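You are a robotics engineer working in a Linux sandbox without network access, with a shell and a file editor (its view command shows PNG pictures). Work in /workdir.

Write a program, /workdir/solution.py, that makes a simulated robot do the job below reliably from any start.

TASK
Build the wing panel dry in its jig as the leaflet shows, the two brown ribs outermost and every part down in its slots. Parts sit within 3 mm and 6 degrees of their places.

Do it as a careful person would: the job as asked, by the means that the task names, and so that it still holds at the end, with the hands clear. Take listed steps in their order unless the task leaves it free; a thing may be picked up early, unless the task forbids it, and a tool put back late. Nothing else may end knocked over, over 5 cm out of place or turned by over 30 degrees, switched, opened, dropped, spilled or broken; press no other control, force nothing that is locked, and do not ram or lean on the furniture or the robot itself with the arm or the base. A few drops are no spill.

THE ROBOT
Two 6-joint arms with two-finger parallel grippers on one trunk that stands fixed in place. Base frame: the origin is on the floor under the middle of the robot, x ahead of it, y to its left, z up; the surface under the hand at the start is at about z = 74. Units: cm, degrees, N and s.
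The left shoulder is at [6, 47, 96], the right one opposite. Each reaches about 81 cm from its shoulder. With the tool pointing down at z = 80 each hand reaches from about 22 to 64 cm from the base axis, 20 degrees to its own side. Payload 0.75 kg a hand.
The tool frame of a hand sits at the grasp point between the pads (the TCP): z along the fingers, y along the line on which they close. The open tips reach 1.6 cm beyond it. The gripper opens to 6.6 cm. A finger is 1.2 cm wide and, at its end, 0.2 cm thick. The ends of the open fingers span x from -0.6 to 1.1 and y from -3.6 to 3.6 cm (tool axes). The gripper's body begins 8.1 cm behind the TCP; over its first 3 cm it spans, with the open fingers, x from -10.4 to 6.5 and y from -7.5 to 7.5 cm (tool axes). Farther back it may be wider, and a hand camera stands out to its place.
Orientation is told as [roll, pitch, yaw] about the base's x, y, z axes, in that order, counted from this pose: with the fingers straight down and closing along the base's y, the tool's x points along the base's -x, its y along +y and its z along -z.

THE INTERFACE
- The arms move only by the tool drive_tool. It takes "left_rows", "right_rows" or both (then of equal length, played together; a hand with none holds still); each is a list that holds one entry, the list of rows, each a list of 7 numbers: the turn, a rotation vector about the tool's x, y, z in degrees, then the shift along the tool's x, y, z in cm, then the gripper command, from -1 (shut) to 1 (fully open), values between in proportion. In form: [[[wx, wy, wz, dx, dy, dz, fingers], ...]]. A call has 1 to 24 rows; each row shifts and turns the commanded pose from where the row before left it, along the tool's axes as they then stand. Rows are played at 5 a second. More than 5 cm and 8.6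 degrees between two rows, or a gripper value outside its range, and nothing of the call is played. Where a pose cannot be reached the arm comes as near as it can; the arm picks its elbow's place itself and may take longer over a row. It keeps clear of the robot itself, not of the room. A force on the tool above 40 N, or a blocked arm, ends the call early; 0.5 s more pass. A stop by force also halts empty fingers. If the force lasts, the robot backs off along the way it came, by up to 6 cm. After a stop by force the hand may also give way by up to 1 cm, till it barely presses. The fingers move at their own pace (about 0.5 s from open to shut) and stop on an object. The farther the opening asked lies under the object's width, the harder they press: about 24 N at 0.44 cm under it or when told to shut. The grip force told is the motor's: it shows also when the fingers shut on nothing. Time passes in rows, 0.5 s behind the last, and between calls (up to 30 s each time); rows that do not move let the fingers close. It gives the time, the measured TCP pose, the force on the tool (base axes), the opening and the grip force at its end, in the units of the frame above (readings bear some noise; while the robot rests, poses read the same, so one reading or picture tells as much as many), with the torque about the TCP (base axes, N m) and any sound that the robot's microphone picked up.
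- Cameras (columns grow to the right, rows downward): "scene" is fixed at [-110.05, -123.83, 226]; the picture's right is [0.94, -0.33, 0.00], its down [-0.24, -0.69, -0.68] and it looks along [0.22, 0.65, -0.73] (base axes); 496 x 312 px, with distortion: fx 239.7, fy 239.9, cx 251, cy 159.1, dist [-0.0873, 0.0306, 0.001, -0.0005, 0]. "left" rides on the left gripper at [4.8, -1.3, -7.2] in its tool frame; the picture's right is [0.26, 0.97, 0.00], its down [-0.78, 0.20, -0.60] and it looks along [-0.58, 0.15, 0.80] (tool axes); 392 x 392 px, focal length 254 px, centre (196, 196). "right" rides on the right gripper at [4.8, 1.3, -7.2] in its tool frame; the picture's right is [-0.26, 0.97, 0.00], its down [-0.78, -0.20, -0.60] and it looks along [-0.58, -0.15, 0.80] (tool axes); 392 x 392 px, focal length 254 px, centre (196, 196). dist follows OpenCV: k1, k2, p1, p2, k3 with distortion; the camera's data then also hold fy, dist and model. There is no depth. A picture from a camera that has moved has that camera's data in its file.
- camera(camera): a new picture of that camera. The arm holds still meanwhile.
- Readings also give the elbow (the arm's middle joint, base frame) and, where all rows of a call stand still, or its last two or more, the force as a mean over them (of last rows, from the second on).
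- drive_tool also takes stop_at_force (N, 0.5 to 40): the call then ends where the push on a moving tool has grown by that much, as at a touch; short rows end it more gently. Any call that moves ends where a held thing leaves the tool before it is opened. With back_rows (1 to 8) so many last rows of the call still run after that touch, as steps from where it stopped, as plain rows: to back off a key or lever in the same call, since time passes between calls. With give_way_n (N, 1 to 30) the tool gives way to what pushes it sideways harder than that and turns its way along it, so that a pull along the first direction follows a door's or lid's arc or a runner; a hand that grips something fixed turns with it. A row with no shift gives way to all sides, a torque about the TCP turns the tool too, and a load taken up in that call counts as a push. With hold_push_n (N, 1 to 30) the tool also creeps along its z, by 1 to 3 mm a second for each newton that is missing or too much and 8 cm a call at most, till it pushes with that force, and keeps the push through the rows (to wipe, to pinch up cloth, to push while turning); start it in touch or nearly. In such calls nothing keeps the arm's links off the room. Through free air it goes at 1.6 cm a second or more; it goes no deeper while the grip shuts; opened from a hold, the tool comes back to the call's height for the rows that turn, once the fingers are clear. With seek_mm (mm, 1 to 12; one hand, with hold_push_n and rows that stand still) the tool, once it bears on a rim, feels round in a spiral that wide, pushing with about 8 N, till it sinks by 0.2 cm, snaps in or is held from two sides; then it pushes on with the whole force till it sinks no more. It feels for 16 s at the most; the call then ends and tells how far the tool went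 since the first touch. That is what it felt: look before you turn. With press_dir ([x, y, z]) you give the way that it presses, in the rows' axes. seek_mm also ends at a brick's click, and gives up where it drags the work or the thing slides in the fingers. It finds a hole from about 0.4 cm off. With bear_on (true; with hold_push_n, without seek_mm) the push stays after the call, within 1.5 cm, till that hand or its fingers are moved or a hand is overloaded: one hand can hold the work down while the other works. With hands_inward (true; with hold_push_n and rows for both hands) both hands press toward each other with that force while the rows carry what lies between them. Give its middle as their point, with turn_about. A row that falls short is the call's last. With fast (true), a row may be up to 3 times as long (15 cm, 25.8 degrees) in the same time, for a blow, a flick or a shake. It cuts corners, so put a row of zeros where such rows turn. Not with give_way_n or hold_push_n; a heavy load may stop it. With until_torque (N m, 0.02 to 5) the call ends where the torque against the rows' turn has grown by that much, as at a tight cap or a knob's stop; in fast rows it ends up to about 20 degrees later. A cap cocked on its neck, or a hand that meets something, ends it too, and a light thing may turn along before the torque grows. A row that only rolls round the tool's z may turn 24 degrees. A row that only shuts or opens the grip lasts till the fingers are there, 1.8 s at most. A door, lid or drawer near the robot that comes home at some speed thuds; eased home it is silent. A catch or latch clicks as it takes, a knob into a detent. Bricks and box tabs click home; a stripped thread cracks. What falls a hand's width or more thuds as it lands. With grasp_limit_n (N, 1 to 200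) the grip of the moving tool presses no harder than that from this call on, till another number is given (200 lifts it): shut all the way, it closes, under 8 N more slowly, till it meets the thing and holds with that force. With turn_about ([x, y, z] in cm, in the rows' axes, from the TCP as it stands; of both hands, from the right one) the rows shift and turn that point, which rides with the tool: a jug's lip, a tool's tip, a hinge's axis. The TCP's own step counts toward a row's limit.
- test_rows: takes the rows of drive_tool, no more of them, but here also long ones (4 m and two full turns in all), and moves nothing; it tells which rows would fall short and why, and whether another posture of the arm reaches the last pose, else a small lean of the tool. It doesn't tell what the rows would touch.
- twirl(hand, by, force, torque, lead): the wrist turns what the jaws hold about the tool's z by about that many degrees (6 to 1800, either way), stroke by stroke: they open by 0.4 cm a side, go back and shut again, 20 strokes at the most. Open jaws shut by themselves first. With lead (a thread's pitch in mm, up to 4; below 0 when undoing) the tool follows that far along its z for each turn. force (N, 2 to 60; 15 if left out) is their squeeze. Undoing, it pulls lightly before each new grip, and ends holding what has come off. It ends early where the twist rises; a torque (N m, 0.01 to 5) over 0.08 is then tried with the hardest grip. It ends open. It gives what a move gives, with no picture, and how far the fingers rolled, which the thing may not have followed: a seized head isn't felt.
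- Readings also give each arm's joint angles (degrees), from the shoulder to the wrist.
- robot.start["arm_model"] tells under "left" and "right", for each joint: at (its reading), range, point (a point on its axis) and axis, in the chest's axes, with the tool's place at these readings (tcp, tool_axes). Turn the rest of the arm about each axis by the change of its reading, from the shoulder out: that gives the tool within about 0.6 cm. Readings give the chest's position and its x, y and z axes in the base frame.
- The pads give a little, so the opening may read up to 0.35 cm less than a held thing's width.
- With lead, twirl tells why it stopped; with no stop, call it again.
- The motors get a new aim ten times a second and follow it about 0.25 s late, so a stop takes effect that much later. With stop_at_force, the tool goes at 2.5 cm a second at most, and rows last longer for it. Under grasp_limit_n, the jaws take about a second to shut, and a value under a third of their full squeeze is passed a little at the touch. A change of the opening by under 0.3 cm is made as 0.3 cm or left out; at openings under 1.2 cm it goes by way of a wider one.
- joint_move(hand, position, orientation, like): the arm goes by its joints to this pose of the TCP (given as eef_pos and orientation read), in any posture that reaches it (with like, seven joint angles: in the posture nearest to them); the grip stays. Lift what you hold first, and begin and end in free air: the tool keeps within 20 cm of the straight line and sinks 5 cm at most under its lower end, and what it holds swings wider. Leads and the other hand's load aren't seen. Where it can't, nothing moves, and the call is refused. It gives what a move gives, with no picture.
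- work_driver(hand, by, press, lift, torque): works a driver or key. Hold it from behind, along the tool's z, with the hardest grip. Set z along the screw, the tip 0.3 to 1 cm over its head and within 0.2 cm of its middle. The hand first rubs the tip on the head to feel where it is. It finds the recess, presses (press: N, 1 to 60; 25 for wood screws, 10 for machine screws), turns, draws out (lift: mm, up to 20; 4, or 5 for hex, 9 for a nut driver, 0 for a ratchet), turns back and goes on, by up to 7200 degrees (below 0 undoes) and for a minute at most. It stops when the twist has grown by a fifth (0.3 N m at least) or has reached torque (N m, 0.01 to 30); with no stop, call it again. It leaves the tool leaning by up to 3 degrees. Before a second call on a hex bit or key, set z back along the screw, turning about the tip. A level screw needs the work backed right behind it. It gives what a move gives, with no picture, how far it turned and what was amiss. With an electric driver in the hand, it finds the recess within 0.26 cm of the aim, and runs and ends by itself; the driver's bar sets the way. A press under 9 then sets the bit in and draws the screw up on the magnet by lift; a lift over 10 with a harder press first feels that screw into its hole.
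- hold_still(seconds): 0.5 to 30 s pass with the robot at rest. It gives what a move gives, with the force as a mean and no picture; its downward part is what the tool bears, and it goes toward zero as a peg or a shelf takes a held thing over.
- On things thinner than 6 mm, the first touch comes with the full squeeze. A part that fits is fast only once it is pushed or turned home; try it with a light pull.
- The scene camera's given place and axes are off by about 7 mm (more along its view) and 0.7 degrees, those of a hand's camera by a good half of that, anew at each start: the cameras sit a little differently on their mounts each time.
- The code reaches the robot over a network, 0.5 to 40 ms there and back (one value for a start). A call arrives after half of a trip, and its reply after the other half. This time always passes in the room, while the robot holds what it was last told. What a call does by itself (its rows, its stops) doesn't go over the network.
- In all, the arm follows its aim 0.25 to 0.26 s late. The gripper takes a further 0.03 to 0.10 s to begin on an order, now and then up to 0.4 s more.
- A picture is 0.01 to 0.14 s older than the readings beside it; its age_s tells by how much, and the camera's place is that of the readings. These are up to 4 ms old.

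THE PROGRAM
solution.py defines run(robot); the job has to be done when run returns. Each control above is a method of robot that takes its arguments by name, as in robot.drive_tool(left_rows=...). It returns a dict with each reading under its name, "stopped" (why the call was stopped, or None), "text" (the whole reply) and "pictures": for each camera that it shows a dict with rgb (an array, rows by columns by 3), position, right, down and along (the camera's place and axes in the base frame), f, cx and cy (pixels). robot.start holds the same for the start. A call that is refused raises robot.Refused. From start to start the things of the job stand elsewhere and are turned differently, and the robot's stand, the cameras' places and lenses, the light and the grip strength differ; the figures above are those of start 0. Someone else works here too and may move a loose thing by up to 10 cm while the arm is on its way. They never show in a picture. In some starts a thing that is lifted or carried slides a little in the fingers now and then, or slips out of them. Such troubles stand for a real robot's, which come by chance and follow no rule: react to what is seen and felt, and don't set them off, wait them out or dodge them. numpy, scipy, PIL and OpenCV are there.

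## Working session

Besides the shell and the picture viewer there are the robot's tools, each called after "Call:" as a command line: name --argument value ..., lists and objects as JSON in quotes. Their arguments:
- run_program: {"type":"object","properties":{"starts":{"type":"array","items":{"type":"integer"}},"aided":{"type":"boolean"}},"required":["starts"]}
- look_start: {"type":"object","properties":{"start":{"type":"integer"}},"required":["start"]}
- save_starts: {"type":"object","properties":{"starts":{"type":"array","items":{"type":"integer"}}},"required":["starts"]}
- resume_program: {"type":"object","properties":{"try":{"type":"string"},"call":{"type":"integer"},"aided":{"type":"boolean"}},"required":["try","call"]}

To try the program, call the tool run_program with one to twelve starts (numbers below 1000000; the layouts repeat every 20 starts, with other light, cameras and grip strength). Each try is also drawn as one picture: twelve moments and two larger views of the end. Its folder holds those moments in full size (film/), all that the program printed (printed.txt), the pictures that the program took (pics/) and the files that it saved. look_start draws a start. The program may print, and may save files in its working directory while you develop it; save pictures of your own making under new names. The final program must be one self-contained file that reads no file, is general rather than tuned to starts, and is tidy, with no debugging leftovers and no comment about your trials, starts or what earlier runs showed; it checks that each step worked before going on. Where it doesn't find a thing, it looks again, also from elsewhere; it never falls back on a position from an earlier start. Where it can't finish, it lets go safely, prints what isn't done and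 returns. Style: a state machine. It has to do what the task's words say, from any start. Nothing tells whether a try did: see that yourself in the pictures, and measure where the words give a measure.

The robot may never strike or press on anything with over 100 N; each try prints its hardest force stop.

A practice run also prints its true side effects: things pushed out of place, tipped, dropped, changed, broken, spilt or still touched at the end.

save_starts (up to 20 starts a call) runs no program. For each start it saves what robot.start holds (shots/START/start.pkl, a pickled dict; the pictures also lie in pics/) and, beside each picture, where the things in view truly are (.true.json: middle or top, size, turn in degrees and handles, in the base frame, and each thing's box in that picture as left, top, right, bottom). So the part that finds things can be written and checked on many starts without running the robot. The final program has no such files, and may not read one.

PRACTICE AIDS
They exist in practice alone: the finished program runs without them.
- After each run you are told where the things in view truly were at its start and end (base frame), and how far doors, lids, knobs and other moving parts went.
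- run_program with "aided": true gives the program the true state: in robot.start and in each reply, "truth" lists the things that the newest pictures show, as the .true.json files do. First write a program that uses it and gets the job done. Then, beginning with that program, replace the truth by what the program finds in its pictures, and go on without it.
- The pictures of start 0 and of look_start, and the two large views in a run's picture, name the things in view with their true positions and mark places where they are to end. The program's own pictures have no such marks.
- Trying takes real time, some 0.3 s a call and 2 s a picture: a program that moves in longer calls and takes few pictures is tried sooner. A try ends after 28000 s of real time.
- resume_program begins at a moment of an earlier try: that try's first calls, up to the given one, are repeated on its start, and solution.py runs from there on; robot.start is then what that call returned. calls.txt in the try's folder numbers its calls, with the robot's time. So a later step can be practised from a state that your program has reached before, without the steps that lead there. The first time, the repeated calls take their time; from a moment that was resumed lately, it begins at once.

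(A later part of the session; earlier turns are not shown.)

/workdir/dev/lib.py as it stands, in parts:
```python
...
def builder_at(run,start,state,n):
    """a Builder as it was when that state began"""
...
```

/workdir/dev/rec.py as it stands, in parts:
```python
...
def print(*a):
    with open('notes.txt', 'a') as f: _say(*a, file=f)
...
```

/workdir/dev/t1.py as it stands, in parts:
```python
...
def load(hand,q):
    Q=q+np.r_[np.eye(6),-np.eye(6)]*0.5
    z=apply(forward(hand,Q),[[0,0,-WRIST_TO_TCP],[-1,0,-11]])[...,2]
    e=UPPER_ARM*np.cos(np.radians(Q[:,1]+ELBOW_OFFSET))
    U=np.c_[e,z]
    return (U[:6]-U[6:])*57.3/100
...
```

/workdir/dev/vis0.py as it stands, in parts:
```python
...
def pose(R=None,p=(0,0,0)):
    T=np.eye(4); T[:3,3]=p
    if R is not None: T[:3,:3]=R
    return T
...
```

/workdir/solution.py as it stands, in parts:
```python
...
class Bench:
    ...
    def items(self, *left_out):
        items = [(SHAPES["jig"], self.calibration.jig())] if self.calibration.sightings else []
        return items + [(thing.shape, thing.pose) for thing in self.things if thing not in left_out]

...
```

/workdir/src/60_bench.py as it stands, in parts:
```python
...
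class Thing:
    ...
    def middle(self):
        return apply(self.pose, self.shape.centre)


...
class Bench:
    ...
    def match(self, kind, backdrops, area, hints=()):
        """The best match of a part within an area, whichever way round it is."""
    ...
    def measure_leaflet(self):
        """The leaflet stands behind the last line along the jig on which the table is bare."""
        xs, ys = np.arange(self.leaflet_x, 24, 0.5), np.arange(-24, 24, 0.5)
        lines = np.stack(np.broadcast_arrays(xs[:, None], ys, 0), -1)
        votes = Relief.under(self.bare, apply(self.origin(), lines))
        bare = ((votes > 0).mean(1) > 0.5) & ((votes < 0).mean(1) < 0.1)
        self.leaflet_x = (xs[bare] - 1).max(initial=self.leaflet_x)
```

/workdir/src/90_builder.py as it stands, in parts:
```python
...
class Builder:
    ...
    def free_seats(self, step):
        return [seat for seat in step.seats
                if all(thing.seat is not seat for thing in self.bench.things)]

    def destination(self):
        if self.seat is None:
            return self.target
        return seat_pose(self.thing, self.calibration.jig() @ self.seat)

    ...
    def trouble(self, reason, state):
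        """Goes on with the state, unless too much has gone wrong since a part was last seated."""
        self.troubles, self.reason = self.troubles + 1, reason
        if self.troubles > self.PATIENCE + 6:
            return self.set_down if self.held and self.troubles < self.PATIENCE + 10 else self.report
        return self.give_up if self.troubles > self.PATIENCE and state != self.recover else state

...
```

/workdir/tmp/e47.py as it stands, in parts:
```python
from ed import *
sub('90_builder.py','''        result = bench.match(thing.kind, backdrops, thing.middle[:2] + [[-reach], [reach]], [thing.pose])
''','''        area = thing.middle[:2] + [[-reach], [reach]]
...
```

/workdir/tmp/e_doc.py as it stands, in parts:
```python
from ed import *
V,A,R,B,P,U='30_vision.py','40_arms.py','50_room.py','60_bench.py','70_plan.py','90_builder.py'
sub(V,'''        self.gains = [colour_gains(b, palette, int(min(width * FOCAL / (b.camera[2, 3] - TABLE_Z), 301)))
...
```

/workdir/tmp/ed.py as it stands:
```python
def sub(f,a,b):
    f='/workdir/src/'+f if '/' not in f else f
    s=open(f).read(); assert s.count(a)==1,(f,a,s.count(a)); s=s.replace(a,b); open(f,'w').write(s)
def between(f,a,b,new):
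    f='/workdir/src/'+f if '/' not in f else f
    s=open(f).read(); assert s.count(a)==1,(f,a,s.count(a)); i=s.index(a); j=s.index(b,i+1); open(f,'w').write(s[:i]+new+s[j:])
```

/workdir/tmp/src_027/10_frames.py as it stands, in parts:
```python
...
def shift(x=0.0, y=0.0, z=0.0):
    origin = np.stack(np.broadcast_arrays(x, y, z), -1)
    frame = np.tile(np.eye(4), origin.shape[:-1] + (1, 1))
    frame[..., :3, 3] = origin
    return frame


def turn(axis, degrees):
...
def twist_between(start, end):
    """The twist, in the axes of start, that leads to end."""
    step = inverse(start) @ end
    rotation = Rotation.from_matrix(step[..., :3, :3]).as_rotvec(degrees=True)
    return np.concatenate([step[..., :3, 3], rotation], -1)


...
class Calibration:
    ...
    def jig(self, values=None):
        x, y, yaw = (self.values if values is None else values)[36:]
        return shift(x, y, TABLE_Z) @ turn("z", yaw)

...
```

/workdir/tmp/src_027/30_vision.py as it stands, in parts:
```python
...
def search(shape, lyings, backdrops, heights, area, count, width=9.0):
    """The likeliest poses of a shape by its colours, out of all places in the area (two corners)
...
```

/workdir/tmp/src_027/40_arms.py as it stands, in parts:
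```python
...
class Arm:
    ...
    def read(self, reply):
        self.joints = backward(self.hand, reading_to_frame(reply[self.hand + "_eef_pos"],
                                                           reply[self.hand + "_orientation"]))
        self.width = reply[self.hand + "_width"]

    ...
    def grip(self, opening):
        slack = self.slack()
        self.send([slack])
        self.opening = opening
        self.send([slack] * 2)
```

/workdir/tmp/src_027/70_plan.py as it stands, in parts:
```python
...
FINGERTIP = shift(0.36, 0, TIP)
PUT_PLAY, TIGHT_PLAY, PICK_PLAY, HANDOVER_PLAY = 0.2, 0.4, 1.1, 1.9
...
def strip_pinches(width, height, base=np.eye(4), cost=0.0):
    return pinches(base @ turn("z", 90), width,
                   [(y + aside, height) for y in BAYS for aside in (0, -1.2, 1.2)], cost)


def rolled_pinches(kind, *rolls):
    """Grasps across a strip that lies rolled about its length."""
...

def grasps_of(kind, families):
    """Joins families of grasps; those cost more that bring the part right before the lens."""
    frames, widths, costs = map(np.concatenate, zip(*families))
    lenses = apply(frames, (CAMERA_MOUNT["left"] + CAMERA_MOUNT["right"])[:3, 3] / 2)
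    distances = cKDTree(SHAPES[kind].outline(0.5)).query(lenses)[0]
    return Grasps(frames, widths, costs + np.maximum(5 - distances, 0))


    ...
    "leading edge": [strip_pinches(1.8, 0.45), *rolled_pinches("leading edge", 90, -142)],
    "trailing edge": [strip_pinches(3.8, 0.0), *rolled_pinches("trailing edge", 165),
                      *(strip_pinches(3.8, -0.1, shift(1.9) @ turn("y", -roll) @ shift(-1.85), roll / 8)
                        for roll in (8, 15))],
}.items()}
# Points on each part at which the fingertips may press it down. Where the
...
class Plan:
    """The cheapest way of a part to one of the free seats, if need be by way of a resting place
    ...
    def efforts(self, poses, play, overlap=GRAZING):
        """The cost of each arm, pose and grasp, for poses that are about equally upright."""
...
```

```bash
cd /workdir; for s in 73 79 74; do echo "== $s"; awk '/examined trailing/{f=1} f' runs/033_start$s/notes.txt | cut -c1-170 | head -42; done; echo; grep -l "" runs/02[0-6]*/notes.txt | wc -l; grep -H "TROUBLE" runs/02[0-6]*/notes.txt | grep -E "left the|missed" | cut -c1-120
```

```text
== 73
   examined trailing edge [ 44.3  -56.16  76.  ] up [-0. -0.  1.] heading 76
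[778] approach trailing edge right cost 0.6 lean 12 at [-0.   -2.5   0.08] [ 44.3  -56.16  76.  ] up [-0. -0.  1.] heading 76
   located trailing edge 0.89 208 [-0.01 -0.05 -0.01 -0.16  0.01  0.05] max [0.05 0.04 0.05]
[781] pick
     784 z 77.21 miss [ 0.06 -0.05  0.03] [-0.13 -0.25 -0.09]
     785 z 75.44 miss [-0.15  0.01  0.05] [0.1  0.12 0.24]
     786 z 75.59 miss [-0.02  0.    0.04] [0.01 0.13 0.16]
  STOPPED 789 stopped in row 4 (right hand): the held thing left the tool; the commanded pose is now the measured one
   INTERRUPTED stopped in row 4 (right hand): the held thing left the tool; the commanded pose is now the measured one
   TROUBLE 1 stopped in row 4 (right hand): the held thing left the tool; the commanded pose is now the measured one
[789] recover
   TROUBLE 2 the trailing edge is not where it was
[793] survey
   match_standing trailing edge 0.88 540 [ 44.68 -54.94  76.02] [ 0.01 -0.01  1.  ]
   match_fallen trailing edge 0.88 540 [ 44.68 -54.94  76.02] [ 0.01 -0.01  1.  ]
   missing {}
   found trailing edge [ 44.68 -54.94  76.02] up [ 0.01 -0.01  1.  ] heading 75
[799] examine
   match_standing trailing edge 0.79 1024 [ 44.78 -54.97  76.03] [0. 0. 1.]
   match_fallen trailing edge 0.79 1024 [ 44.78 -54.97  76.03] [0. 0. 1.]
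   examined trailing edge [ 44.78 -54.97  76.03] up [-0.01  0.    1.  ] heading 75
[808] approach trailing edge right cost 0.8 lean 12 at [-0.   -2.5   0.08] [ 44.78 -54.97  76.03] up [-0.01  0.    1.  ] heading 75
   located trailing edge 0.94 208 [ 0.02 -0.02 -0.02 -0.1  -0.05 -0.04] max [0.02 0.02 0.04]
[810] pick
     813 z 77.16 miss [-0.03  0.01  0.02] [ 0.04 -0.03 -0.11]
     814 z 75.46 miss [-0.    0.02 -0.05] [ 0.04  0.08 -0.04]
     817 z 80.53 miss [ 0.07  0.01 -0.  ] [ 0.07 -0.02  0.  ]
   width 3.64 grasp [-0.06 -0.    0.06  0.   -0.12 -0.  ]
[817] carry
[818] aim
   located trailing edge 0.75 338 [-0.03  0.05 -0.09 -0.66 -0.27  0.08] max [0.06 0.06 0.27]
   in hand [-0.04  0.03 -0.07  0.25  0.66  0.13] width 3.64
[822] insert
     823 z 78.27 miss [-0.02  0.03 -0.02] [-0.34  0.04 -0.2 ]
     824 z 77.77 miss [-0.08 -0.02 -0.07] [0.04 0.26 0.03]
     825 z 77.17 miss [ 0.07 -0.05  0.  ] [ 0.05 -0.04 -0.15]
     826 z 75.92 miss [ 0.04 -0.05  0.24] [ 0.04 -0.04  0.03]
[826] release
[829] inspect
   located trailing edge 0.77 343 [ 0.04 -0.09 -0.01 -0.31  0.04 -0.04] max [0.05 0.09 0.09]
   SEAT [ 59.3  -18.51  76.15] OK
[833] check
== 79
   examined trailing edge [ 51.35 -54.57  75.44] up [-0.01 -0.05  1.  ] heading 114
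[881] approach trailing edge right cost 6.0 lean 14 at [ 0.07 -6.3  -0.27] [ 51.35 -54.57  75.44] up [-0.01 -0.05  1.  ] heading 114
   located trailing edge 0.94 176 [ 0.05 -0.01 -0.03 -0.03  0.04 -0.  ] max [0.01 0.05 0.04]
[883] pick
     886 z 77.57 miss [0.02 0.02 0.11] [-0.23 -0.26  0.04]
     887 z 74.82 miss [0.   0.04 0.05] [ 0.1  -0.07  0.03]
  STOPPED 890 stopped in row 9 (right hand): the held thing left the tool; the commanded pose is now the measured one
   INTERRUPTED stopped in row 9 (right hand): the held thing left the tool; the commanded pose is now the measured one
   TROUBLE 1 stopped in row 9 (right hand): the held thing left the tool; the commanded pose is now the measured one
[890] recover
   TROUBLE 2 the trailing edge is not where it was
[894] survey
   match_standing trailing edge 0.76 759 [ 50.96 -52.88  75.41] [-0.03 -0.05  1.  ]
   match_fallen trailing edge 0.89 687 [ 50.97 -52.9   75.43] [0.51 0.05 0.86]
   missing {}
   found trailing edge [ 50.97 -52.9   75.43] up [0.51 0.05 0.86] heading -66
[900] examine
   match_standing trailing edge 0.82 919 [ 50.98 -52.86  75.43] [-0.03 -0.05  1.  ]
   match_fallen trailing edge 0.82 919 [ 50.99 -52.86  75.43] [-0.03 -0.05  1.  ]
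   examined trailing edge [ 50.98 -52.86  75.43] up [-0.05 -0.05  1.  ] heading 114
[910] approach trailing edge right cost 6.3 lean 14 at [ 0.07 -6.3  -0.27] [ 50.98 -52.86  75.43] up [-0.05 -0.05  1.  ] heading 114
   located trailing edge 0.87 180 [ 0.02  0.01 -0.02 -0.01 -0.11 -0.1 ] max [0.03 0.04 0.03]
[912] pick
     915 z 77.58 miss [0.02 0.07 0.  ] [-0.15 -0.04  0.04]
     916 z 74.82 miss [0.01 0.05 0.03] [ 0.14  0.   -0.07]
     919 z 81.91 miss [-0.06 -0.01 -0.11] [0.07 0.44 0.14]
   width 3.65 grasp [-0.07 -0.   -0.06  0.   -0.06  0.  ]
[919] carry
[920] aim
   located trailing edge 0.51 371 [ 0.    0.04  0.08 -0.55 -3.07 -0.09] max [0.11 0.06 0.33]
   in hand [-0.07 -0.03  0.13  3.01  0.56  0.62] width 3.65
[924] insert
     925 z 78.51 miss [-0.1  -0.06 -0.27] [-0.28  0.06  0.19]
     926 z 78.73 miss [0.17 0.05 0.67] [ 0.15 -0.31  0.24]
     927 z 78.63 miss [-0.1   0.06  0.07] [-0.11  0.17 -0.18]
     928 z 78.01 miss [-0.23 -0.17 -0.56] [-0.45  1.03 -0.2 ]
     929 z 77.86 miss [-0.05 -0.11 -0.05] [ 0.01  0.08 -0.13]
     930 z 78.26 miss [-0.06 -0.05 -0.03] [-0.09  0.07 -0.02]
     931 z 77.41 miss [-0.21 -0.17 -0.66] [-0.43  0.64 -0.13]
     932 z 76.16 miss [-0.07 -0.   -0.07] [-0.1   0.27 -0.03]
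[932] release
[935] inspect
== 74
   examined trailing edge [ 66.47 -49.51  75.39] up [0.01 0.05 1.  ] heading 72
[821] approach trailing edge right cost 8.3 lean 0 at [0.  2.5 0. ] [ 66.47 -49.51  75.39] up [0.01 0.05 1.  ] heading 72
   located trailing edge 0.9 181 [-0.01  0.02 -0.04  0.13  0.2   0.01] max [0.02 0.01 0.08]
[823] pick
     826 z 77.21 miss [-0.01 -0.11 -0.09] [ 0.02 -0.02 -0.16]
     827 z 74.82 miss [-0.2   0.08 -0.39] [-0.07  0.65  0.13]
     828 z 74.67 miss [-0.07 -0.06 -0.26] [-0.02  0.21 -0.08]
     829 z 74.67 miss [-0.16 -0.06 -0.08] [ 0.02  0.3  -0.08]
     830 z 74.75 miss [ 0.28 -0.04  0.48] [-0.03 -0.43  0.01]
   INTERRUPTED the fingers missed the trailing edge
   TROUBLE 1 the fingers missed the trailing edge
[832] recover
   TROUBLE 2 the trailing edge is not where it was
[835] survey
   match_standing trailing edge 0.83 597 [ 67.19 -47.95  75.36] [0.02 0.04 1.  ]
   match_fallen trailing edge 0.83 597 [ 67.19 -47.95  75.36] [0.02 0.04 1.  ]
   missing {}
   found trailing edge [ 67.19 -47.95  75.36] up [0.02 0.04 1.  ] heading 74
[841] examine
   match_standing trailing edge 0.91 976 [ 67.25 -47.95  75.37] [0.   0.05 1.  ]
   match_fallen trailing edge 0.91 976 [ 67.25 -47.95  75.37] [0.   0.05 1.  ]
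   examined trailing edge [ 67.26 -47.95  75.37] up [0.   0.05 1.  ] heading 74
[850] approach trailing edge right cost 9.9 lean 12 at [0.   7.5  0.08] [ 67.26 -47.95  75.37] up [0.   0.05 1.  ] heading 74
   located trailing edge 0.91 146 [-0.01  0.   -0.05  0.08  0.09 -0.04] max [0.01 0.02 0.08]
[853] pick
     856 z 77.24 miss [-0.08  0.04 -0.07] [-0.04  0.04  0.12]
     857 z 75.14 miss [ 0.05 -0.06 -0.02] [ 0.02  0.23 -0.1 ]
  STOPPED 860 stopped in row 9 (right hand): the held thing left the tool; the commanded pose is now the measured one
   INTERRUPTED stopped in row 9 (right hand): the held thing left the tool; the commanded pose is now the measured one
   TROUBLE 3 stopped in row 9 (right hand): the held thing left the tool; the commanded pose is now the measured one
[860] recover
   TROUBLE 4 the trailing edge is not where it was
[864] survey
   match_standing trailing edge 0.8 481 [ 66.53 -47.16  75.36] [0.04 0.04 1.  ]
   match_fallen trailing edge 0.77 548 [ 66.5  -47.3   74.98] [ 0.17  0.04 -0.98]
   missing {}
   found trailing edge [ 66.53 -47.16  75.37] up [0.03 0.04 1.  ] heading 73
[870] examine
   match_standing trailing edge 0.8 983 [ 66.5  -47.14  75.35] [0.02 0.04 1.  ]
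   match_fallen trailing edge 0.79 984 [ 66.52 -47.14  75.35] [0.02 0.04 1.  ]
   examined trailing edge [ 66.52 -47.14  75.35] up [0.02 0.04 1.  ] heading 73
[879] approach trailing edge right cost 9.9 lean 0 at [0.  2.5 0. ] [ 66.52 -47.14  75.35] up [0.02 0.04 1.  ] heading 73

25
runs/020_start101/notes.txt:   TROUBLE 1 the stringer has left the fingers
runs/020_start102/notes.txt:   TROUBLE 1 stopped in row 3 (right hand): the held thing left the tool; the commanded pose
runs/020_start102/notes.txt:   TROUBLE 7 the fingers missed the foam rib
runs/020_start102/notes.txt:   TROUBLE 8 the fingers missed the foam rib
runs/020_start102/notes.txt:   TROUBLE 9 the fingers missed the foam rib
runs/020_start102/notes.txt:   TROUBLE 10 the fingers missed the foam rib
runs/020_start102/notes.txt:   TROUBLE 1 the fingers missed the trailing edge
runs/020_start109/notes.txt:   TROUBLE 1 stopped in row 4 (right hand): the held thing left the tool; the commanded pose
```

```bash
cd /workdir; grep -n "PLATE_Z, RAIL_Z\|^MAIN_X\|^PLATE_Z\|^RAIL_Z" src/20_shapes.py | head -3; cat > tmp/t16.py <<'EOF'
import glob,re,sys
kind=sys.argv[1]
for f in sorted(glob.glob('/workdir/runs/0*/notes.txt')):
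    run=int(f.split('/')[-2][:3])
    if run<int(sys.argv[2]): continue
    L=open(f).read().split('\n')
    for i,l in enumerate(L):
        if re.match(r'\[\d+\] approach '+kind,l):
            out='';inh='';w=''
            for m in L[i+1:i+60]:
                if re.match(r'\[\d+\] (approach|release|survey)',m): break
                if 'TROUBLE' in m and not out: out=m[12:60]
                if m.startswith('   width'): w=m.split()[1]
                if 'in hand' in m and not inh: inh=m[11:60]
            g=re.search(r'(left|right) cost (\S+) lean (\d+) at (\[.*?\]) (\[.*?\]) up (\[.*?\])',l)
            if g and 'TEST' not in out: print(f.split('/')[-2][:3],f.split('/')[-2][9:],g[1][0],g[3],g[4],g[5],g[6][1:7],w,out or 'ok',inh.split(']')[0][:20])
EOF
python3 tmp/t16.py "trailing edge" 18 | tr -s ' ' | cut -c1-130
```

```text
13:MAIN_X, REAR_X = -4.0, 3.5
14:PLATE_Z, RAIL_Z = 1.15, 2.15
128:        shape.box((x - 1.08, x + 1.08), (-18.42, 18.42), (PLATE_Z, RAIL_Z), "rail")
018 40 r 0 [0. 2.5 0. ] [ 63.66 -47.1 74.58] 0.01 3.65 ok [-0. 0.01 -0.04 -
018 40 r 12 [ -0. -12.5 0.08] [ 46.85 -41.52 75.88] -0. 3.65 ok [ 0.03 -0.01 0.16 -
018 41 r 12 [-0. -2.5 0.08] [ 43.33 -58.33 76.04] -0. 0 3.63 ok [-0.27 -0.01 0.1 
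018 43 r 12 [-0. -7.5 0.08] [ 56.4 -57.6 75.73] 0.03 0 3.64 ok [-0.14 -0. 0.07 
018 44 r 14 [ 0.07 -6.3 -0.27] [ 51.59 -45.37 75.78] 0.04 0 3.6 ok [-0.29 -0. 0.21 -
018 46 r 12 [-0. -2.5 0.08] [ 63.97 -62.16 74.7 ] 0.01 0 3.63 ok [-0.18 -0. -0.02 
018 48 r 24 [-0. -6.3 0.16] [ 59.09 -55.77 74.79] 0.02 3.65 ok [ 0.05 0.01 -0.21 
018 50 r 25 [ 0.06 -6.3 -0.2 ] [ 49.11 -40.65 75.36] 0.02 3.6 ok [-0.11 0.04 0.16 
018 52 r 12 [-0. -7.5 0.08] [ 52.96 -47.78 74.67] 0.01 3.63 ok [ 0.04 0.01 -0.02 
018 53 r 12 [-0. -2.5 0.08] [ 44.47 -56.1 75.98] -0.01 3.64 ok [-0.09 -0.03 -0.09 -
018 55 r 24 [-0. -6.3 0.16] [ 51.73 -50.62 75.58] 0.04 0 3.63 ok [-0.1 -0.01 0.05 
018 57 r 14 [ 0.07 -6.3 -0.27] [ 52.78 -49.42 76.04] -0.01 3.61 ok [-0.06 -0.03 -0.02 
018 59 r 14 [ 0.07 -6.3 -0.27] [ 51.2 -54.69 75.52] -0. the fingers missed the trailing edge 
018 59 r 12 [-0. -6.3 0.08] [ 44.51 -57.55 74.67] 0. 0. 3.65 ok [-0.06 0.02 -0.01 
019 60 r 0 [0. 3.7 0. ] [ 63.76 -47.18 74.65] 0. 0. 3.63 ok [ 0.01 0.01 -0.03 
019 60 r 12 [ -0. -12.5 0.08] [ 46.83 -41.53 75.9 ] -0. -0 3.64 ok [ 7.51 0.04 1.72 -
019 60 r 12 [ -0. -12.5 0.08] [ 46.91 -41.54 75.95] -0. the fingers missed the trailing edge 
019 60 r 12 [ -0. -11.3 0.08] [ 46.84 -39.97 76. ] -0.01 3.64 ok [-0.01 -0.02 0.04 
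019 62 r 0 [-0. -7.5 0. ] [ 55.44 -50.13 74.64] 0. -0 3.64 ok [-0.1 -0.04 0.1 -
019 65 r 12 [-0. -7.5 0.08] [ 51.6 -48.14 75.99] 0.04 0 3.64 ok [-0.13 0.03 0.08 -
019 66 r 12 [-0. -2.5 0.08] [ 64.11 -62.01 74.65] -0. 0 3.65 ok [-0.09 -0.03 0.09 
019 67 r 14 [ 0.07 -6.3 -0.27] [ 46.75 -43.91 76. ] 0. 0. 3.61 ok [-0.12 0.01 0.08 -
019 69 r 24 [-0. -6.3 0.16] [ 45.05 -43.58 75.98] -0. 0 3.63 ok [-0.11 -0.01 0.07 -
020 100 r 0 [0. 3.7 0. ] [ 63.81 -47.13 74.63] -0. -0 the trailing edge is not where it was 
020 100 r 0 [0. 3.7 0. ] [ 55.18 -50.9 74.66] 0. -0 3.63 ok [ 0.01 0.01 -0.02 -
020 100 r 12 [ -0. -12.5 0.08] [ 46.88 -41.51 75.95] -0. 3.63 ok [ 0.01 0. -0.02 -
020 100 r 12 [ -0. -12.5 0.08] [ 46.92 -41.51 75.93] -0. -0 3.63 ok [-0.01 -0.01 0.04 -
020 100 r 12 [ -0. -12.5 0.08] [ 46.99 -41.49 75.93] -0. 3.63 ok [ 0.03 0. -0. 
020 102 r 0 [-0. -7.5 0. ] [ 55.34 -50.18 74.62] -0.01 the fingers missed the trailing edge 
020 102 r 0 [-0. -7.5 0. ] [ 55.58 -49.3 74.61] -0.01 3.64 ok [-0.09 -0.01 0.11 
020 103 r 12 [-0. -7.5 0.08] [ 56.18 -57.91 75.69] 0.05 0 3.63 ok [-0.03 0.02 -0.07 -
020 104 r 14 [ 0.07 -6.3 -0.27] [ 51.81 -45.2 75.9 ] -0.03 3.61 ok [-0.04 -0.02 0.06 
020 105 r 12 [-0. -7.5 0.08] [ 51.53 -48.17 76.05] 0.05 0 3.65 ok [ 0.13 0.03 -0.1 -
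020 106 r 12 [-0. -2.5 0.08] [ 64.06 -62.02 74.65] 0. 0. 3.64 ok [-0.14 -0.04 0.06 
020 107 r 14 [ 0.07 -6.3 -0.27] [ 46.74 -43.83 76. ] 0. 3.63 ok [-0.1 -0.03 0.06 -
020 108 r 24 [-0. -6.3 0.16] [ 58.96 -55.86 74.84] 0.01 3.63 ok [ 0.2 0.03 -0.04 -
020 109 r 24 [-0. -6.3 0.16] [ 45.03 -43.54 75.98] -0. 0 3.65 stopped in row 4 (right hand): the held thing l [-0.15 -0.01 -0. 
020 109 r 25 [ 0.06 -6.3 -0.2 ] [60.43 -3.5 77.27] 0.2 3.62 ok [-0.01 0.06 -0.02 
020 110 r 25 [ 0.06 -6.3 -0.2 ] [ 48.85 -40.73 75.39] 0.03 3.6 ok [ 0.27 0.03 -0.11 -
020 111 r 12 [-0. -2.5 0.08] [ 53.73 -57. 74.6 ] 0. 0. 3.65 ok [-0.19 -0.01 0. 
021 112 r 12 [-0. -7.5 0.08] [ 53.04 -47.64 74.61] 0. -0 3.64 ok [-0.01 -0.01 -0. 
021 113 r 12 [-0. -1.3 0.08] [ 44.52 -56.04 76.05] 0.01 3.64 ok [-0.13 -0. 0.07 -
021 114 r 0 [0. 2.5 0. ] [ 66.54 -54.86 75.29] 0.01 0 3.65 ok [-0. 0.01 0. 
021 114 r 12 [-0. -7.5 0.08] [ 61.27 -44.9 75.91] 0. 0. 3.65 ok [0.03 0.02 0.02 0.1 
021 115 r 24 [-0. -6.3 0.16] [ 51.63 -50.71 75.56] 0.03 0 3.64 ok [-0.15 -0.02 0.05 -
021 116 r 12 [-0. -7.5 0.08] [ 58.07 -52.48 74.61] 0.01 0 3.65 ok [ 0.07 0.02 -0.02 -
021 117 r 14 [ 0.07 -6.3 -0.27] [ 52.87 -49.39 76.06] -0. 3.61 ok [-0.2 -0.02 0.1 -
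021 118 r 25 [ 0.06 -6.3 -0.2 ] [ 57.11 -44.63 75.37] 0.02 3.58 ok [ 0.19 0.01 0.08 
021 119 r 14 [ 0.07 -6.3 -0.27] [ 51.24 -54.62 75.48] -0.01 3.61 ok [-0.07 -0.04 0.04 
021 120 r 0 [0. 3.7 0. ] [ 63.73 -47.22 74.6 ] -0. 3.62 ok [ 0. 0. -0.05 -
021 120 r 12 [ -0. -12.5 0.08] [ 46.75 -41.56 75.97] -0. 0 3.62 ok [-0.02 -0.03 0.04 -
021 121 r 12 [-0. -2.5 0.08] [ 43.58 -57.93 76.06] 0. -0 3.62 ok [-0.09 -0.01 -0.03 -
021 122 r 0 [-0. -7.5 0. ] [ 55.24 -50.24 74.66] 0. 3.63 ok [-0.09 0.02 0.06 
021 123 r 12 [-0. -7.5 0.08] [ 55.93 -58.03 75.88] 0.05 0 3.64 ok [-0.16 0.02 0. -
026 126 r 12 [-0. -1.3 0.08] [ 59.48 -18.01 77.12] 0.2 3.65 ok [-0.17 -0.09 -0.15 
032 149 r 25 [ 0.06 -6.3 -0.2 ] [ 45.2 -43.42 75.83] 0.01 0 3.62 ok [-0.43 -0.07 0.06 -
033 72 r 19 [ 0.12 -12.5 -0.5 ] [ 63.48 -10.46 77.92] -0.19 the fingers missed the trailing edge 
033 73 r 12 [-0. -2.5 0.08] [ 44.3 -56.16 76. ] -0. -0 stopped in row 4 (right hand): the held thing l 
033 73 r 12 [-0. -2.5 0.08] [ 44.78 -54.97 76.03] -0.01 3.64 ok [-0.04 0.03 -0.07 
033 74 r 0 [0. 2.5 0. ] [ 66.47 -49.51 75.39] 0.01 0 the fingers missed the trailing edge 
033 74 r 12 [0. 7.5 0.08] [ 67.26 -47.95 75.37] 0. 0 stopped in row 9 (right hand): the held thing l 
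033 74 r 0 [0. 2.5 0. ] [ 66.52 -47.14 75.35] 0.02 0 3.65 ok [ 0.03 0. 0.03 
033 74 r 12 [-0. -7.5 0.08] [ 61.23 -44.69 76. ] 0. 0. 3.65 ok [ 0.04 0.03 0.06 -
033 75 r 24 [-0. -7.5 0.16] [ 58.13 -23.02 77.45] -0.18 3.65 ok [ 0.13 0.04 0.03 -
033 76 r 165 [ 0.02 -1.3 0.71] [ 47.97 -51.48 73.05] -0.77 the fingers missed the trailing edge 
033 76 r 12 [-0. -7.5 0.08] [ 47.91 -52.24 74.61] -0.01 3.64 ok [-0.1 -0.01 0.06 
033 77 r 19 [ 0.12 -12.5 -0.5 ] [ 63.27 -15.8 77.98] -0.22 3.45 stopped in row 4 (right hand): the held thing l 
033 78 r 33 [-0. -6.3 0.22] [ 40.34 -43.94 75.86] -0.07 3.65 stopped in row 10 (right hand): the held thing 
033 78 r 165 [ 0.02 -2.5 0.71] [ 44.65 -36.36 75.33] -0.31 3.78 ok [-0.09 -0.01 0.08 -
033 79 r 14 [ 0.07 -6.3 -0.27] [ 51.35 -54.57 75.44] -0.01 stopped in row 9 (right hand): the held thing l 
033 79 r 14 [ 0.07 -6.3 -0.27] [ 50.98 -52.86 75.43] -0.05 3.65 ok [-0.07 -0.03 0.13 
033 80 r 12 [0. 1.3 0.08] [ 62.58 -46.31 74.55] 0.02 the fingers missed the trailing edge 
033 80 r 0 [0. 1.3 0. ] [ 55.15 -48.44 74.51] -0.05 3.67 ok [ 0.01 0. -0.01 
033 80 r 12 [ -0. -12.5 0.08] [ 46.89 -41.31 75.9 ] -0. 3.63 ok [-0.07 -0.02 0.07 
033 81 r 12 [-0. -1.3 0.08] [ 46.92 -47.62 76.2 ] 0.01 0 3.65 ok [-0.04 0.01 -0.05 -
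033 82 r 12 [-0. -2.5 0.08] [ 55.3 -50.23 74.6 ] -0.01 3.63 ok [-0.17 -0. -0.01 
033 83 r 24 [-0. -6.3 0.16] [ 57.18 -47.14 75.93] 0.05 0 stopped in row 6 (right hand): the held thing l 
033 83 r 12 [-0. -7.5 0.08] [ 57.19 -46.83 75.93] 0.01 0 3.65 stopped in row 6 (right hand): the held thing l 
033 83 r 14 [ 0.07 -6.3 -0.27] [ 52.84 -45.28 75.38] 0.02 3.6 ok [-0.09 -0.04 0.01 -
```

```bash
cd /workdir/tmp; cp -r ../src src_033; cat > e48.py <<'EOF'
from ed import *
sub('70_plan.py','''                      *(strip_pinches(3.8, -0.1, shift(1.9) @ turn("y", -roll) @ shift(-1.85), roll / 8)
                        for roll in (8, 15))],
''','''                      *(strip_pinches(3.8, -depth, shift(1.9) @ turn("y", -roll) @ shift(-1.85),
                                      roll / 8 + 0.5 - 5 * depth)
                        for roll, depth in ((0, 0.35), (8, 0.1), (8, 0.4), (15, 0.1), (15, 0.4)))],
''')
sub('90_builder.py','''        self.troubles, self.reason = self.troubles + 1, reason
''','''        print(f"Trouble: {reason}.")
        self.troubles, self.reason = self.troubles + 1, reason
''')
EOF
python3 e48.py; cd ..; cat > tmp/t17.py <<'EOF'
exec(open('/workdir/dev/lib.py').read())
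import re,resource
for a in sys.argv[1:]:
    run,start=map(int,a.split(':'))
    S=pickle.load(open(f'/workdir/runs/{run:03d}_start{start}/snaps.pkl','rb'))
    ss=[s for s in S if s['state']=='approach' and s['things'][s['index']][0]=='trailing edge']
    s=ss[0]; B=builder_at(run,start,'approach',s['n']); t0=time.process_time()
    pl=Plan(B.thing,B.free_seats(B.step),list(B.arms.values()),B.bench,0); t1=time.process_time()-t0
    tg,seat=pl.destination(pl.grip,True); F=pl.grip.frame@FINGERTIP
    old=[l for l in open(f'/workdir/runs/{run:03d}_start{start}/notes.txt') if l.startswith(f"[{s['n']}] approach")][0]
    rel=None if seat is None else twist_between(B.calibration.jig()@seat,tg)
    print(a,'old',re.search(r'cost.*?\]',old)[0],'| new',pl.grip.arm.hand[0],round(pl.cost,1),F[:3,3],'z',round(B.thing.middle[2],1),'seat',None if rel is None else rel[[2,4]],round(t1),'s',resource.getrusage(0).ru_maxrss//1000,'MB',flush=True)
EOF
(python3 tmp/t17.py 20:100 20:101 20:102 20:103 20:104 20:105 20:106 20:107 20:108 20:109 20:110 33:72 > tmp/o1.txt 2>&1 &  python3 tmp/t17.py 20:111 21:112 21:113 21:114 21:115 21:116 21:117 21:118 21:119 21:121 33:77 > tmp/o2.txt 2>&1; wait); cat tmp/o1.txt tmp/o2.txt
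```

```text
20:100 old cost 20.0 lean 0 at [0.  3.7 0. ] | new r 20.0 [0.  3.7 0. ] z 74.6 seat None 1 s 344 MB
Traceback (most recent call last):
  File "/workdir/tmp/t17.py", line 7, in <module>
    s=ss[0]; B=builder_at(run,start,'approach',s['n']); t0=time.process_time()
      ~~^^^
IndexError: list index out of range
20:111 old cost 2.5 lean 12 at [-0.   -2.5   0.08] | new r 2.5 [-0.   -2.5   0.08] z 74.6 seat [0. 0.] 1 s 164 MB
21:112 old cost 10.7 lean 12 at [-0.   -7.5   0.08] | new r 10.7 [-0.   -7.5   0.08] z 74.6 seat [  0.68 -21.  ] 1 s 404 MB
21:113 old cost 0.6 lean 12 at [-0.   -1.3   0.08] | new r -0.6 [ 0.05 -1.3  -0.27] z 76.0 seat [0. 0.] 1 s 404 MB
21:114 old cost 8.5 lean 0 at [0.  2.5 0. ] | new r 6.2 [ 0.05  2.5  -0.35] z 75.3 seat None 1 s 418 MB
21:115 old cost 4.5 lean 24 at [-0.   -6.3   0.16] | new r 3.7 [ 0.05 -6.3  -0.19] z 75.6 seat [ 0.23 -7.  ] 0 s 418 MB
21:116 old cost 5.1 lean 12 at [-0.   -7.5   0.08] | new r 5.1 [-0.   -7.5   0.08] z 74.6 seat [ 0.23 -7.  ] 0 s 418 MB
21:117 old cost 7.3 lean 14 at [ 0.07 -6.3  -0.27] | new r 6.4 [ 0.11 -6.3  -0.57] z 76.1 seat [ 0.23 -7.  ] 0 s 418 MB
21:118 old cost 4.6 lean 25 at [ 0.06 -6.3  -0.2 ] | new r 3.5 [ 0.05 -6.3  -0.19] z 75.4 seat [ 0.23 -7.  ] 0 s 418 MB
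21:119 old cost 5.9 lean 14 at [ 0.07 -6.3  -0.27] | new r 5.1 [ 0.11 -6.3  -0.57] z 75.5 seat [ 0.23 -7.  ] 0 s 418 MB
21:121 old cost 0.6 lean 12 at [-0.   -2.5   0.08] | new r -0.6 [ 0.05 -1.3  -0.27] z 76.1 seat [0. 0.] 1 s 418 MB
33:77 old cost 7.1 lean 14 at [ 0.07 -6.3  -0.27] | new r 7.1 [ 0.07 -6.3  -0.27] z 76.0 seat [ 0.23 -7.  ] 1 s 461 MB
```

```bash
cd /workdir; (python3 tmp/t17.py 20:102 20:103 20:104 20:105 20:106 20:107 > tmp/o1.txt 2>&1 &  python3 tmp/t17.py  20:108 20:109 20:110 33:72 33:79 33:83 > tmp/o2.txt 2>&1; wait); cat tmp/o1.txt tmp/o2.txt; cat > tmp/t18.py <<'EOF'
exec(open('/workdir/dev/lib.py').read())
run,start=33,77
S=pickle.load(open(f'/workdir/runs/{run:03d}_start{start}/snaps.pkl','rb'))
ss=[s for s in S if s['state']=='approach' and s['things'][s['index']][0]=='trailing edge']
for s in ss:
    B=builder_at(run,start,'approach',s['n']); B.bench.measure_leaflet()
    pl=Plan(B.thing,B.free_seats(B.step),list(B.arms.values()),B.bench,0)
    print(B.thing.middle,pl.cost,(pl.grip.frame@FINGERTIP)[:3,3],[(t.kind,t.middle) for t in B.bench.things if t.seat is None])
    pk=pl.efforts(B.thing.pose[None],PICK_PLAY)[0,0]; tot=pk+pl.holding[0]
    for f in range(7):
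        sl=np.s_[324*f:324*f+324]; k=tot[sl].argmin()+324*f; print('  fam',f,round(pk[k],2),round(pl.holding[0][k],2),(pl.grasps.frames[k]@FINGERTIP)[:3,3],'best pick',round(pk[sl].min(),2),'best hold',round(pl.holding[0][sl].min(),2))
EOF
python3 tmp/t18.py
```

```text
20:102 old cost 7.5 lean 0 at [-0.  -7.5  0. ] | new r 7.5 [-0.  -7.5  0. ] z 74.6 seat [  0.46 -14.  ] 3 s 358 MB
20:103 old cost 4.5 lean 12 at [-0.   -7.5   0.08] | new r 3.7 [ 0.05 -6.3  -0.19] z 75.7 seat [ 0.23 -7.  ] 0 s 358 MB
20:104 old cost 4.1 lean 14 at [ 0.07 -6.3  -0.27] | new r 4.1 [ 0.07 -6.3  -0.27] z 75.9 seat [0. 0.] 0 s 358 MB
20:105 old cost 5.0 lean 12 at [-0.   -7.5   0.08] | new r 4.0 [ 0.05 -7.5  -0.27] z 76.0 seat [ 0.23 -7.  ] 0 s 358 MB
20:106 old cost 1.3 lean 12 at [-0.   -2.5   0.08] | new r 1.3 [-0.   -2.5   0.08] z 74.6 seat [0. 0.] 1 s 358 MB
20:107 old cost 3.7 lean 14 at [ 0.07 -6.3  -0.27] | new r 2.7 [ 0.11 -6.3  -0.57] z 76.0 seat [0. 0.] 0 s 358 MB
20:108 old cost 6.8 lean 24 at [-0.   -6.3   0.16] | new r 6.8 [-0.   -6.3   0.16] z 74.8 seat [  0.46 -14.  ] 0 s 185 MB
20:109 old cost 4.2 lean 24 at [-0.   -6.3   0.16] | new r 3.5 [ 0.05 -6.3  -0.19] z 76.0 seat [ 0.23 -7.  ] 0 s 185 MB
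20:110 old cost 7.4 lean 25 at [ 0.06 -6.3  -0.2 ] | new r 6.8 [ 0.05 -6.3  -0.19] z 75.4 seat [  0.46 -14.  ] 0 s 225 MB
33:72 old cost 10.9 lean 12 at [-0.   -7.5   0.08] | new r 10.9 [-0.   -7.5   0.08] z 74.6 seat [  0.68 -21.  ] 1 s 410 MB
33:79 old cost 6.0 lean 14 at [ 0.07 -6.3  -0.27] | new r 5.6 [ 0.11 -6.3  -0.57] z 75.4 seat [ 0.23 -7.  ] 0 s 410 MB
33:83 old cost 4.6 lean 12 at [-0.   -7.5   0.08] | new r 3.8 [ 0.05 -6.3  -0.19] z 75.7 seat [ 0.23 -7.  ] 0 s 410 MB
[ 52.85 -49.29  76.  ] 7.109582295913264 [ 0.07 -6.3  -0.27] [('spar holder', array([36.39, -5.91, 74.85])), ('rib holder', array([61.21, 26.24, 74.69])), ('trailing edge', array([ 52.85, -49.29,  76.  ])), ('strip holder', array([ 52.26, -42.53,  74.92]))]
  fam 0 1.67 6.75 [-0.   -7.5   0.08] best pick 0.02 best hold 6.07
  fam 1 inf inf [  0.02 -12.5    0.71] best pick inf best hold inf
  fam 2 1.11 6.97 [ 0.05 -7.5  -0.27] best pick -0.6 best hold 5.77
  fam 3 1.61 5.5 [ 0.07 -6.3  -0.27] best pick 0.53 best hold 5.5
  fam 4 0.9 6.29 [ 0.11 -6.3  -0.57] best pick -0.19 best hold 6.21
  fam 5 2.78 5.77 [ 0.12 -6.3  -0.5 ] best pick 1.32 best hold 5.52
  fam 6 inf inf [  0.22 -12.5   -0.87] best pick inf best hold inf
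[ 63.27 -15.8   77.98] 17.04369489024143 [  0.12 -12.5   -0.5 ] [('spar holder', array([36.39, -5.91, 74.85])), ('rib holder', array([61.21, 26.24, 74.69])), ('strip holder', array([ 52.26, -42.53,  74.92])), ('trailing edge', array([ 63.27, -15.8 ,  77.98]))]
  fam 0 inf 9.7 [ -0.  -12.5   0. ] best pick inf best hold 6.07
  fam 1 inf inf [  0.02 -12.5    0.71] best pick inf best hold inf
  fam 2 inf 11.74 [  0.05 -12.5   -0.35] best pick inf best hold 5.77
  fam 3 inf 12.9 [  0.08 -12.5   -0.36] best pick inf best hold 5.5
  fam 4 inf 12.15 [  0.12 -12.5   -0.65] best pick inf best hold 6.21
  fam 5 2.7 14.35 [  0.12 -12.5   -0.5 ] best pick 2.65 best hold 5.52
  fam 6 2.98 inf [  0.22 -12.5   -0.87] best pick 1.93 best hold inf
```

```bash
cd /workdir/tmp; cat > e49.py <<'EOF'
from ed import *
between('70_plan.py','''    "trailing edge": [strip_pinches(3.8, 0.0)''','}.items()}','''    "trailing edge": [strip_pinches(3.8, 0.0), *rolled_pinches("trailing edge", 165),
                      wedge_pinches(0, 0.35), wedge_pinches(8, 0.1), wedge_pinches(8, 0.35),
                      wedge_pinches(15, 0.1)],
''')
sub('70_plan.py','''def grasps_of(kind, families):''','''def wedge_pinches(roll, depth):
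    """Grasps across the trailing edge; the deeper they reach below its thin side, the safer."""
    return strip_pinches(3.8, -depth, shift(1.9) @ turn("y", -roll) @ shift(-1.85),
                         roll / 8 + 0.8 - 8 * depth)


def grasps_of(kind, families):''')
EOF
python3 e49.py; cd ..; grep -n '"trailing edge": \[strip' -B2 -A5 src/70_plan.py; awk 'length>104{print FILENAME": "FNR}' src/*.py
(python3 tmp/t17.py 20:100 20:102 20:103 20:104 20:105 20:106 20:107 20:108 20:109 20:110 33:77 > tmp/o1.txt 2>&1 &  python3 tmp/t17.py 20:111 21:112 21:113 21:114 21:115 21:116 21:117 21:118 21:119 21:121  > tmp/o2.txt 2>&1; wait); cat tmp/o1.txt tmp/o2.txt; ./mk final; python3 -m pyflakes solution.py 2>&1 | head
```

```text
89-    "stringer": [strip_pinches(0.6, 0.05), *rolled_pinches("stringer", 90, -90)],
90-    "leading edge": [strip_pinches(1.8, 0.45), *rolled_pinches("leading edge", 90, -142)],
91:    "trailing edge": [strip_pinches(3.8, 0.0), *rolled_pinches("trailing edge", 165),
92-                      wedge_pinches(0, 0.35), wedge_pinches(8, 0.1), wedge_pinches(8, 0.35),
93-                      wedge_pinches(15, 0.1)],
94-}.items()}
95-# Points on each part at which the fingertips may press it down. Where the
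96-# fourth number is not zero they stand beside it and push that way along x first.
20:100 old cost 20.0 lean 0 at [0.  3.7 0. ] | new r 20.0 [0.  3.7 0. ] z 74.6 seat None 1 s 344 MB
20:102 old cost 7.5 lean 0 at [-0.  -7.5  0. ] | new r 7.0 [0.  1.3 0. ] z 74.6 seat None 2 s 426 MB
20:103 old cost 4.5 lean 12 at [-0.   -7.5   0.08] | new r 3.0 [ 0.05 -6.3  -0.19] z 75.7 seat [ 0.23 -7.  ] 0 s 426 MB
20:104 old cost 4.1 lean 14 at [ 0.07 -6.3  -0.27] | new r 4.1 [ 0.07 -6.3  -0.27] z 75.9 seat [0. 0.] 0 s 426 MB
20:105 old cost 5.0 lean 12 at [-0.   -7.5   0.08] | new r 3.3 [ 0.05 -7.5  -0.27] z 76.0 seat [ 0.23 -7.  ] 0 s 426 MB
20:106 old cost 1.3 lean 12 at [-0.   -2.5   0.08] | new r 1.3 [-0.   -2.5   0.08] z 74.6 seat [0. 0.] 0 s 426 MB
20:107 old cost 3.7 lean 14 at [ 0.07 -6.3  -0.27] | new r 2.0 [ 0.11 -6.3  -0.52] z 76.0 seat [0. 0.] 0 s 426 MB
20:108 old cost 6.8 lean 24 at [-0.   -6.3   0.16] | new r 6.8 [-0.   -6.3   0.16] z 74.8 seat [  0.46 -14.  ] 0 s 426 MB
20:109 old cost 4.2 lean 24 at [-0.   -6.3   0.16] | new r 2.8 [ 0.05 -6.3  -0.19] z 76.0 seat [ 0.23 -7.  ] 0 s 426 MB
20:110 old cost 7.4 lean 25 at [ 0.06 -6.3  -0.2 ] | new r 6.0 [ 0.05 -6.3  -0.19] z 75.4 seat [  0.46 -14.  ] 0 s 426 MB
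33:77 old cost 7.1 lean 14 at [ 0.07 -6.3  -0.27] | new r 5.8 [ 0.11 -6.3  -0.52] z 76.0 seat [ 0.23 -7.  ] 0 s 426 MB
20:111 old cost 2.5 lean 12 at [-0.   -2.5   0.08] | new r 2.5 [-0.   -2.5   0.08] z 74.6 seat [0. 0.] 0 s 164 MB
21:112 old cost 10.7 lean 12 at [-0.   -7.5   0.08] | new r 10.7 [-0.   -7.5   0.08] z 74.6 seat [  0.68 -21.  ] 1 s 403 MB
21:113 old cost 0.6 lean 12 at [-0.   -1.3   0.08] | new r -1.4 [ 0.05 -1.3  -0.27] z 76.0 seat [0. 0.] 0 s 403 MB
21:114 old cost 8.5 lean 0 at [0.  2.5 0. ] | new r 4.7 [ 0.05  2.5  -0.35] z 75.3 seat None 1 s 416 MB
21:115 old cost 4.5 lean 24 at [-0.   -6.3   0.16] | new r 2.9 [ 0.05 -6.3  -0.19] z 75.6 seat [ 0.23 -7.  ] 0 s 416 MB
21:116 old cost 5.1 lean 12 at [-0.   -7.5   0.08] | new r 5.1 [-0.   -7.5   0.08] z 74.6 seat [ 0.23 -7.  ] 0 s 416 MB
21:117 old cost 7.3 lean 14 at [ 0.07 -6.3  -0.27] | new r 5.7 [ 0.11 -6.3  -0.52] z 76.1 seat [ 0.23 -7.  ] 0 s 416 MB
21:118 old cost 4.6 lean 25 at [ 0.06 -6.3  -0.2 ] | new r 2.8 [ 0.05 -6.3  -0.19] z 75.4 seat [ 0.23 -7.  ] 0 s 416 MB
21:119 old cost 5.9 lean 14 at [ 0.07 -6.3  -0.27] | new r 4.3 [ 0.11 -6.3  -0.52] z 75.5 seat [ 0.23 -7.  ] 0 s 416 MB
21:121 old cost 0.6 lean 12 at [-0.   -2.5   0.08] | new r -1.3 [ 0.05 -1.3  -0.27] z 76.1 seat [0. 0.] 0 s 416 MB
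2505 solution.py
python3.13: No module named pyflakes
```

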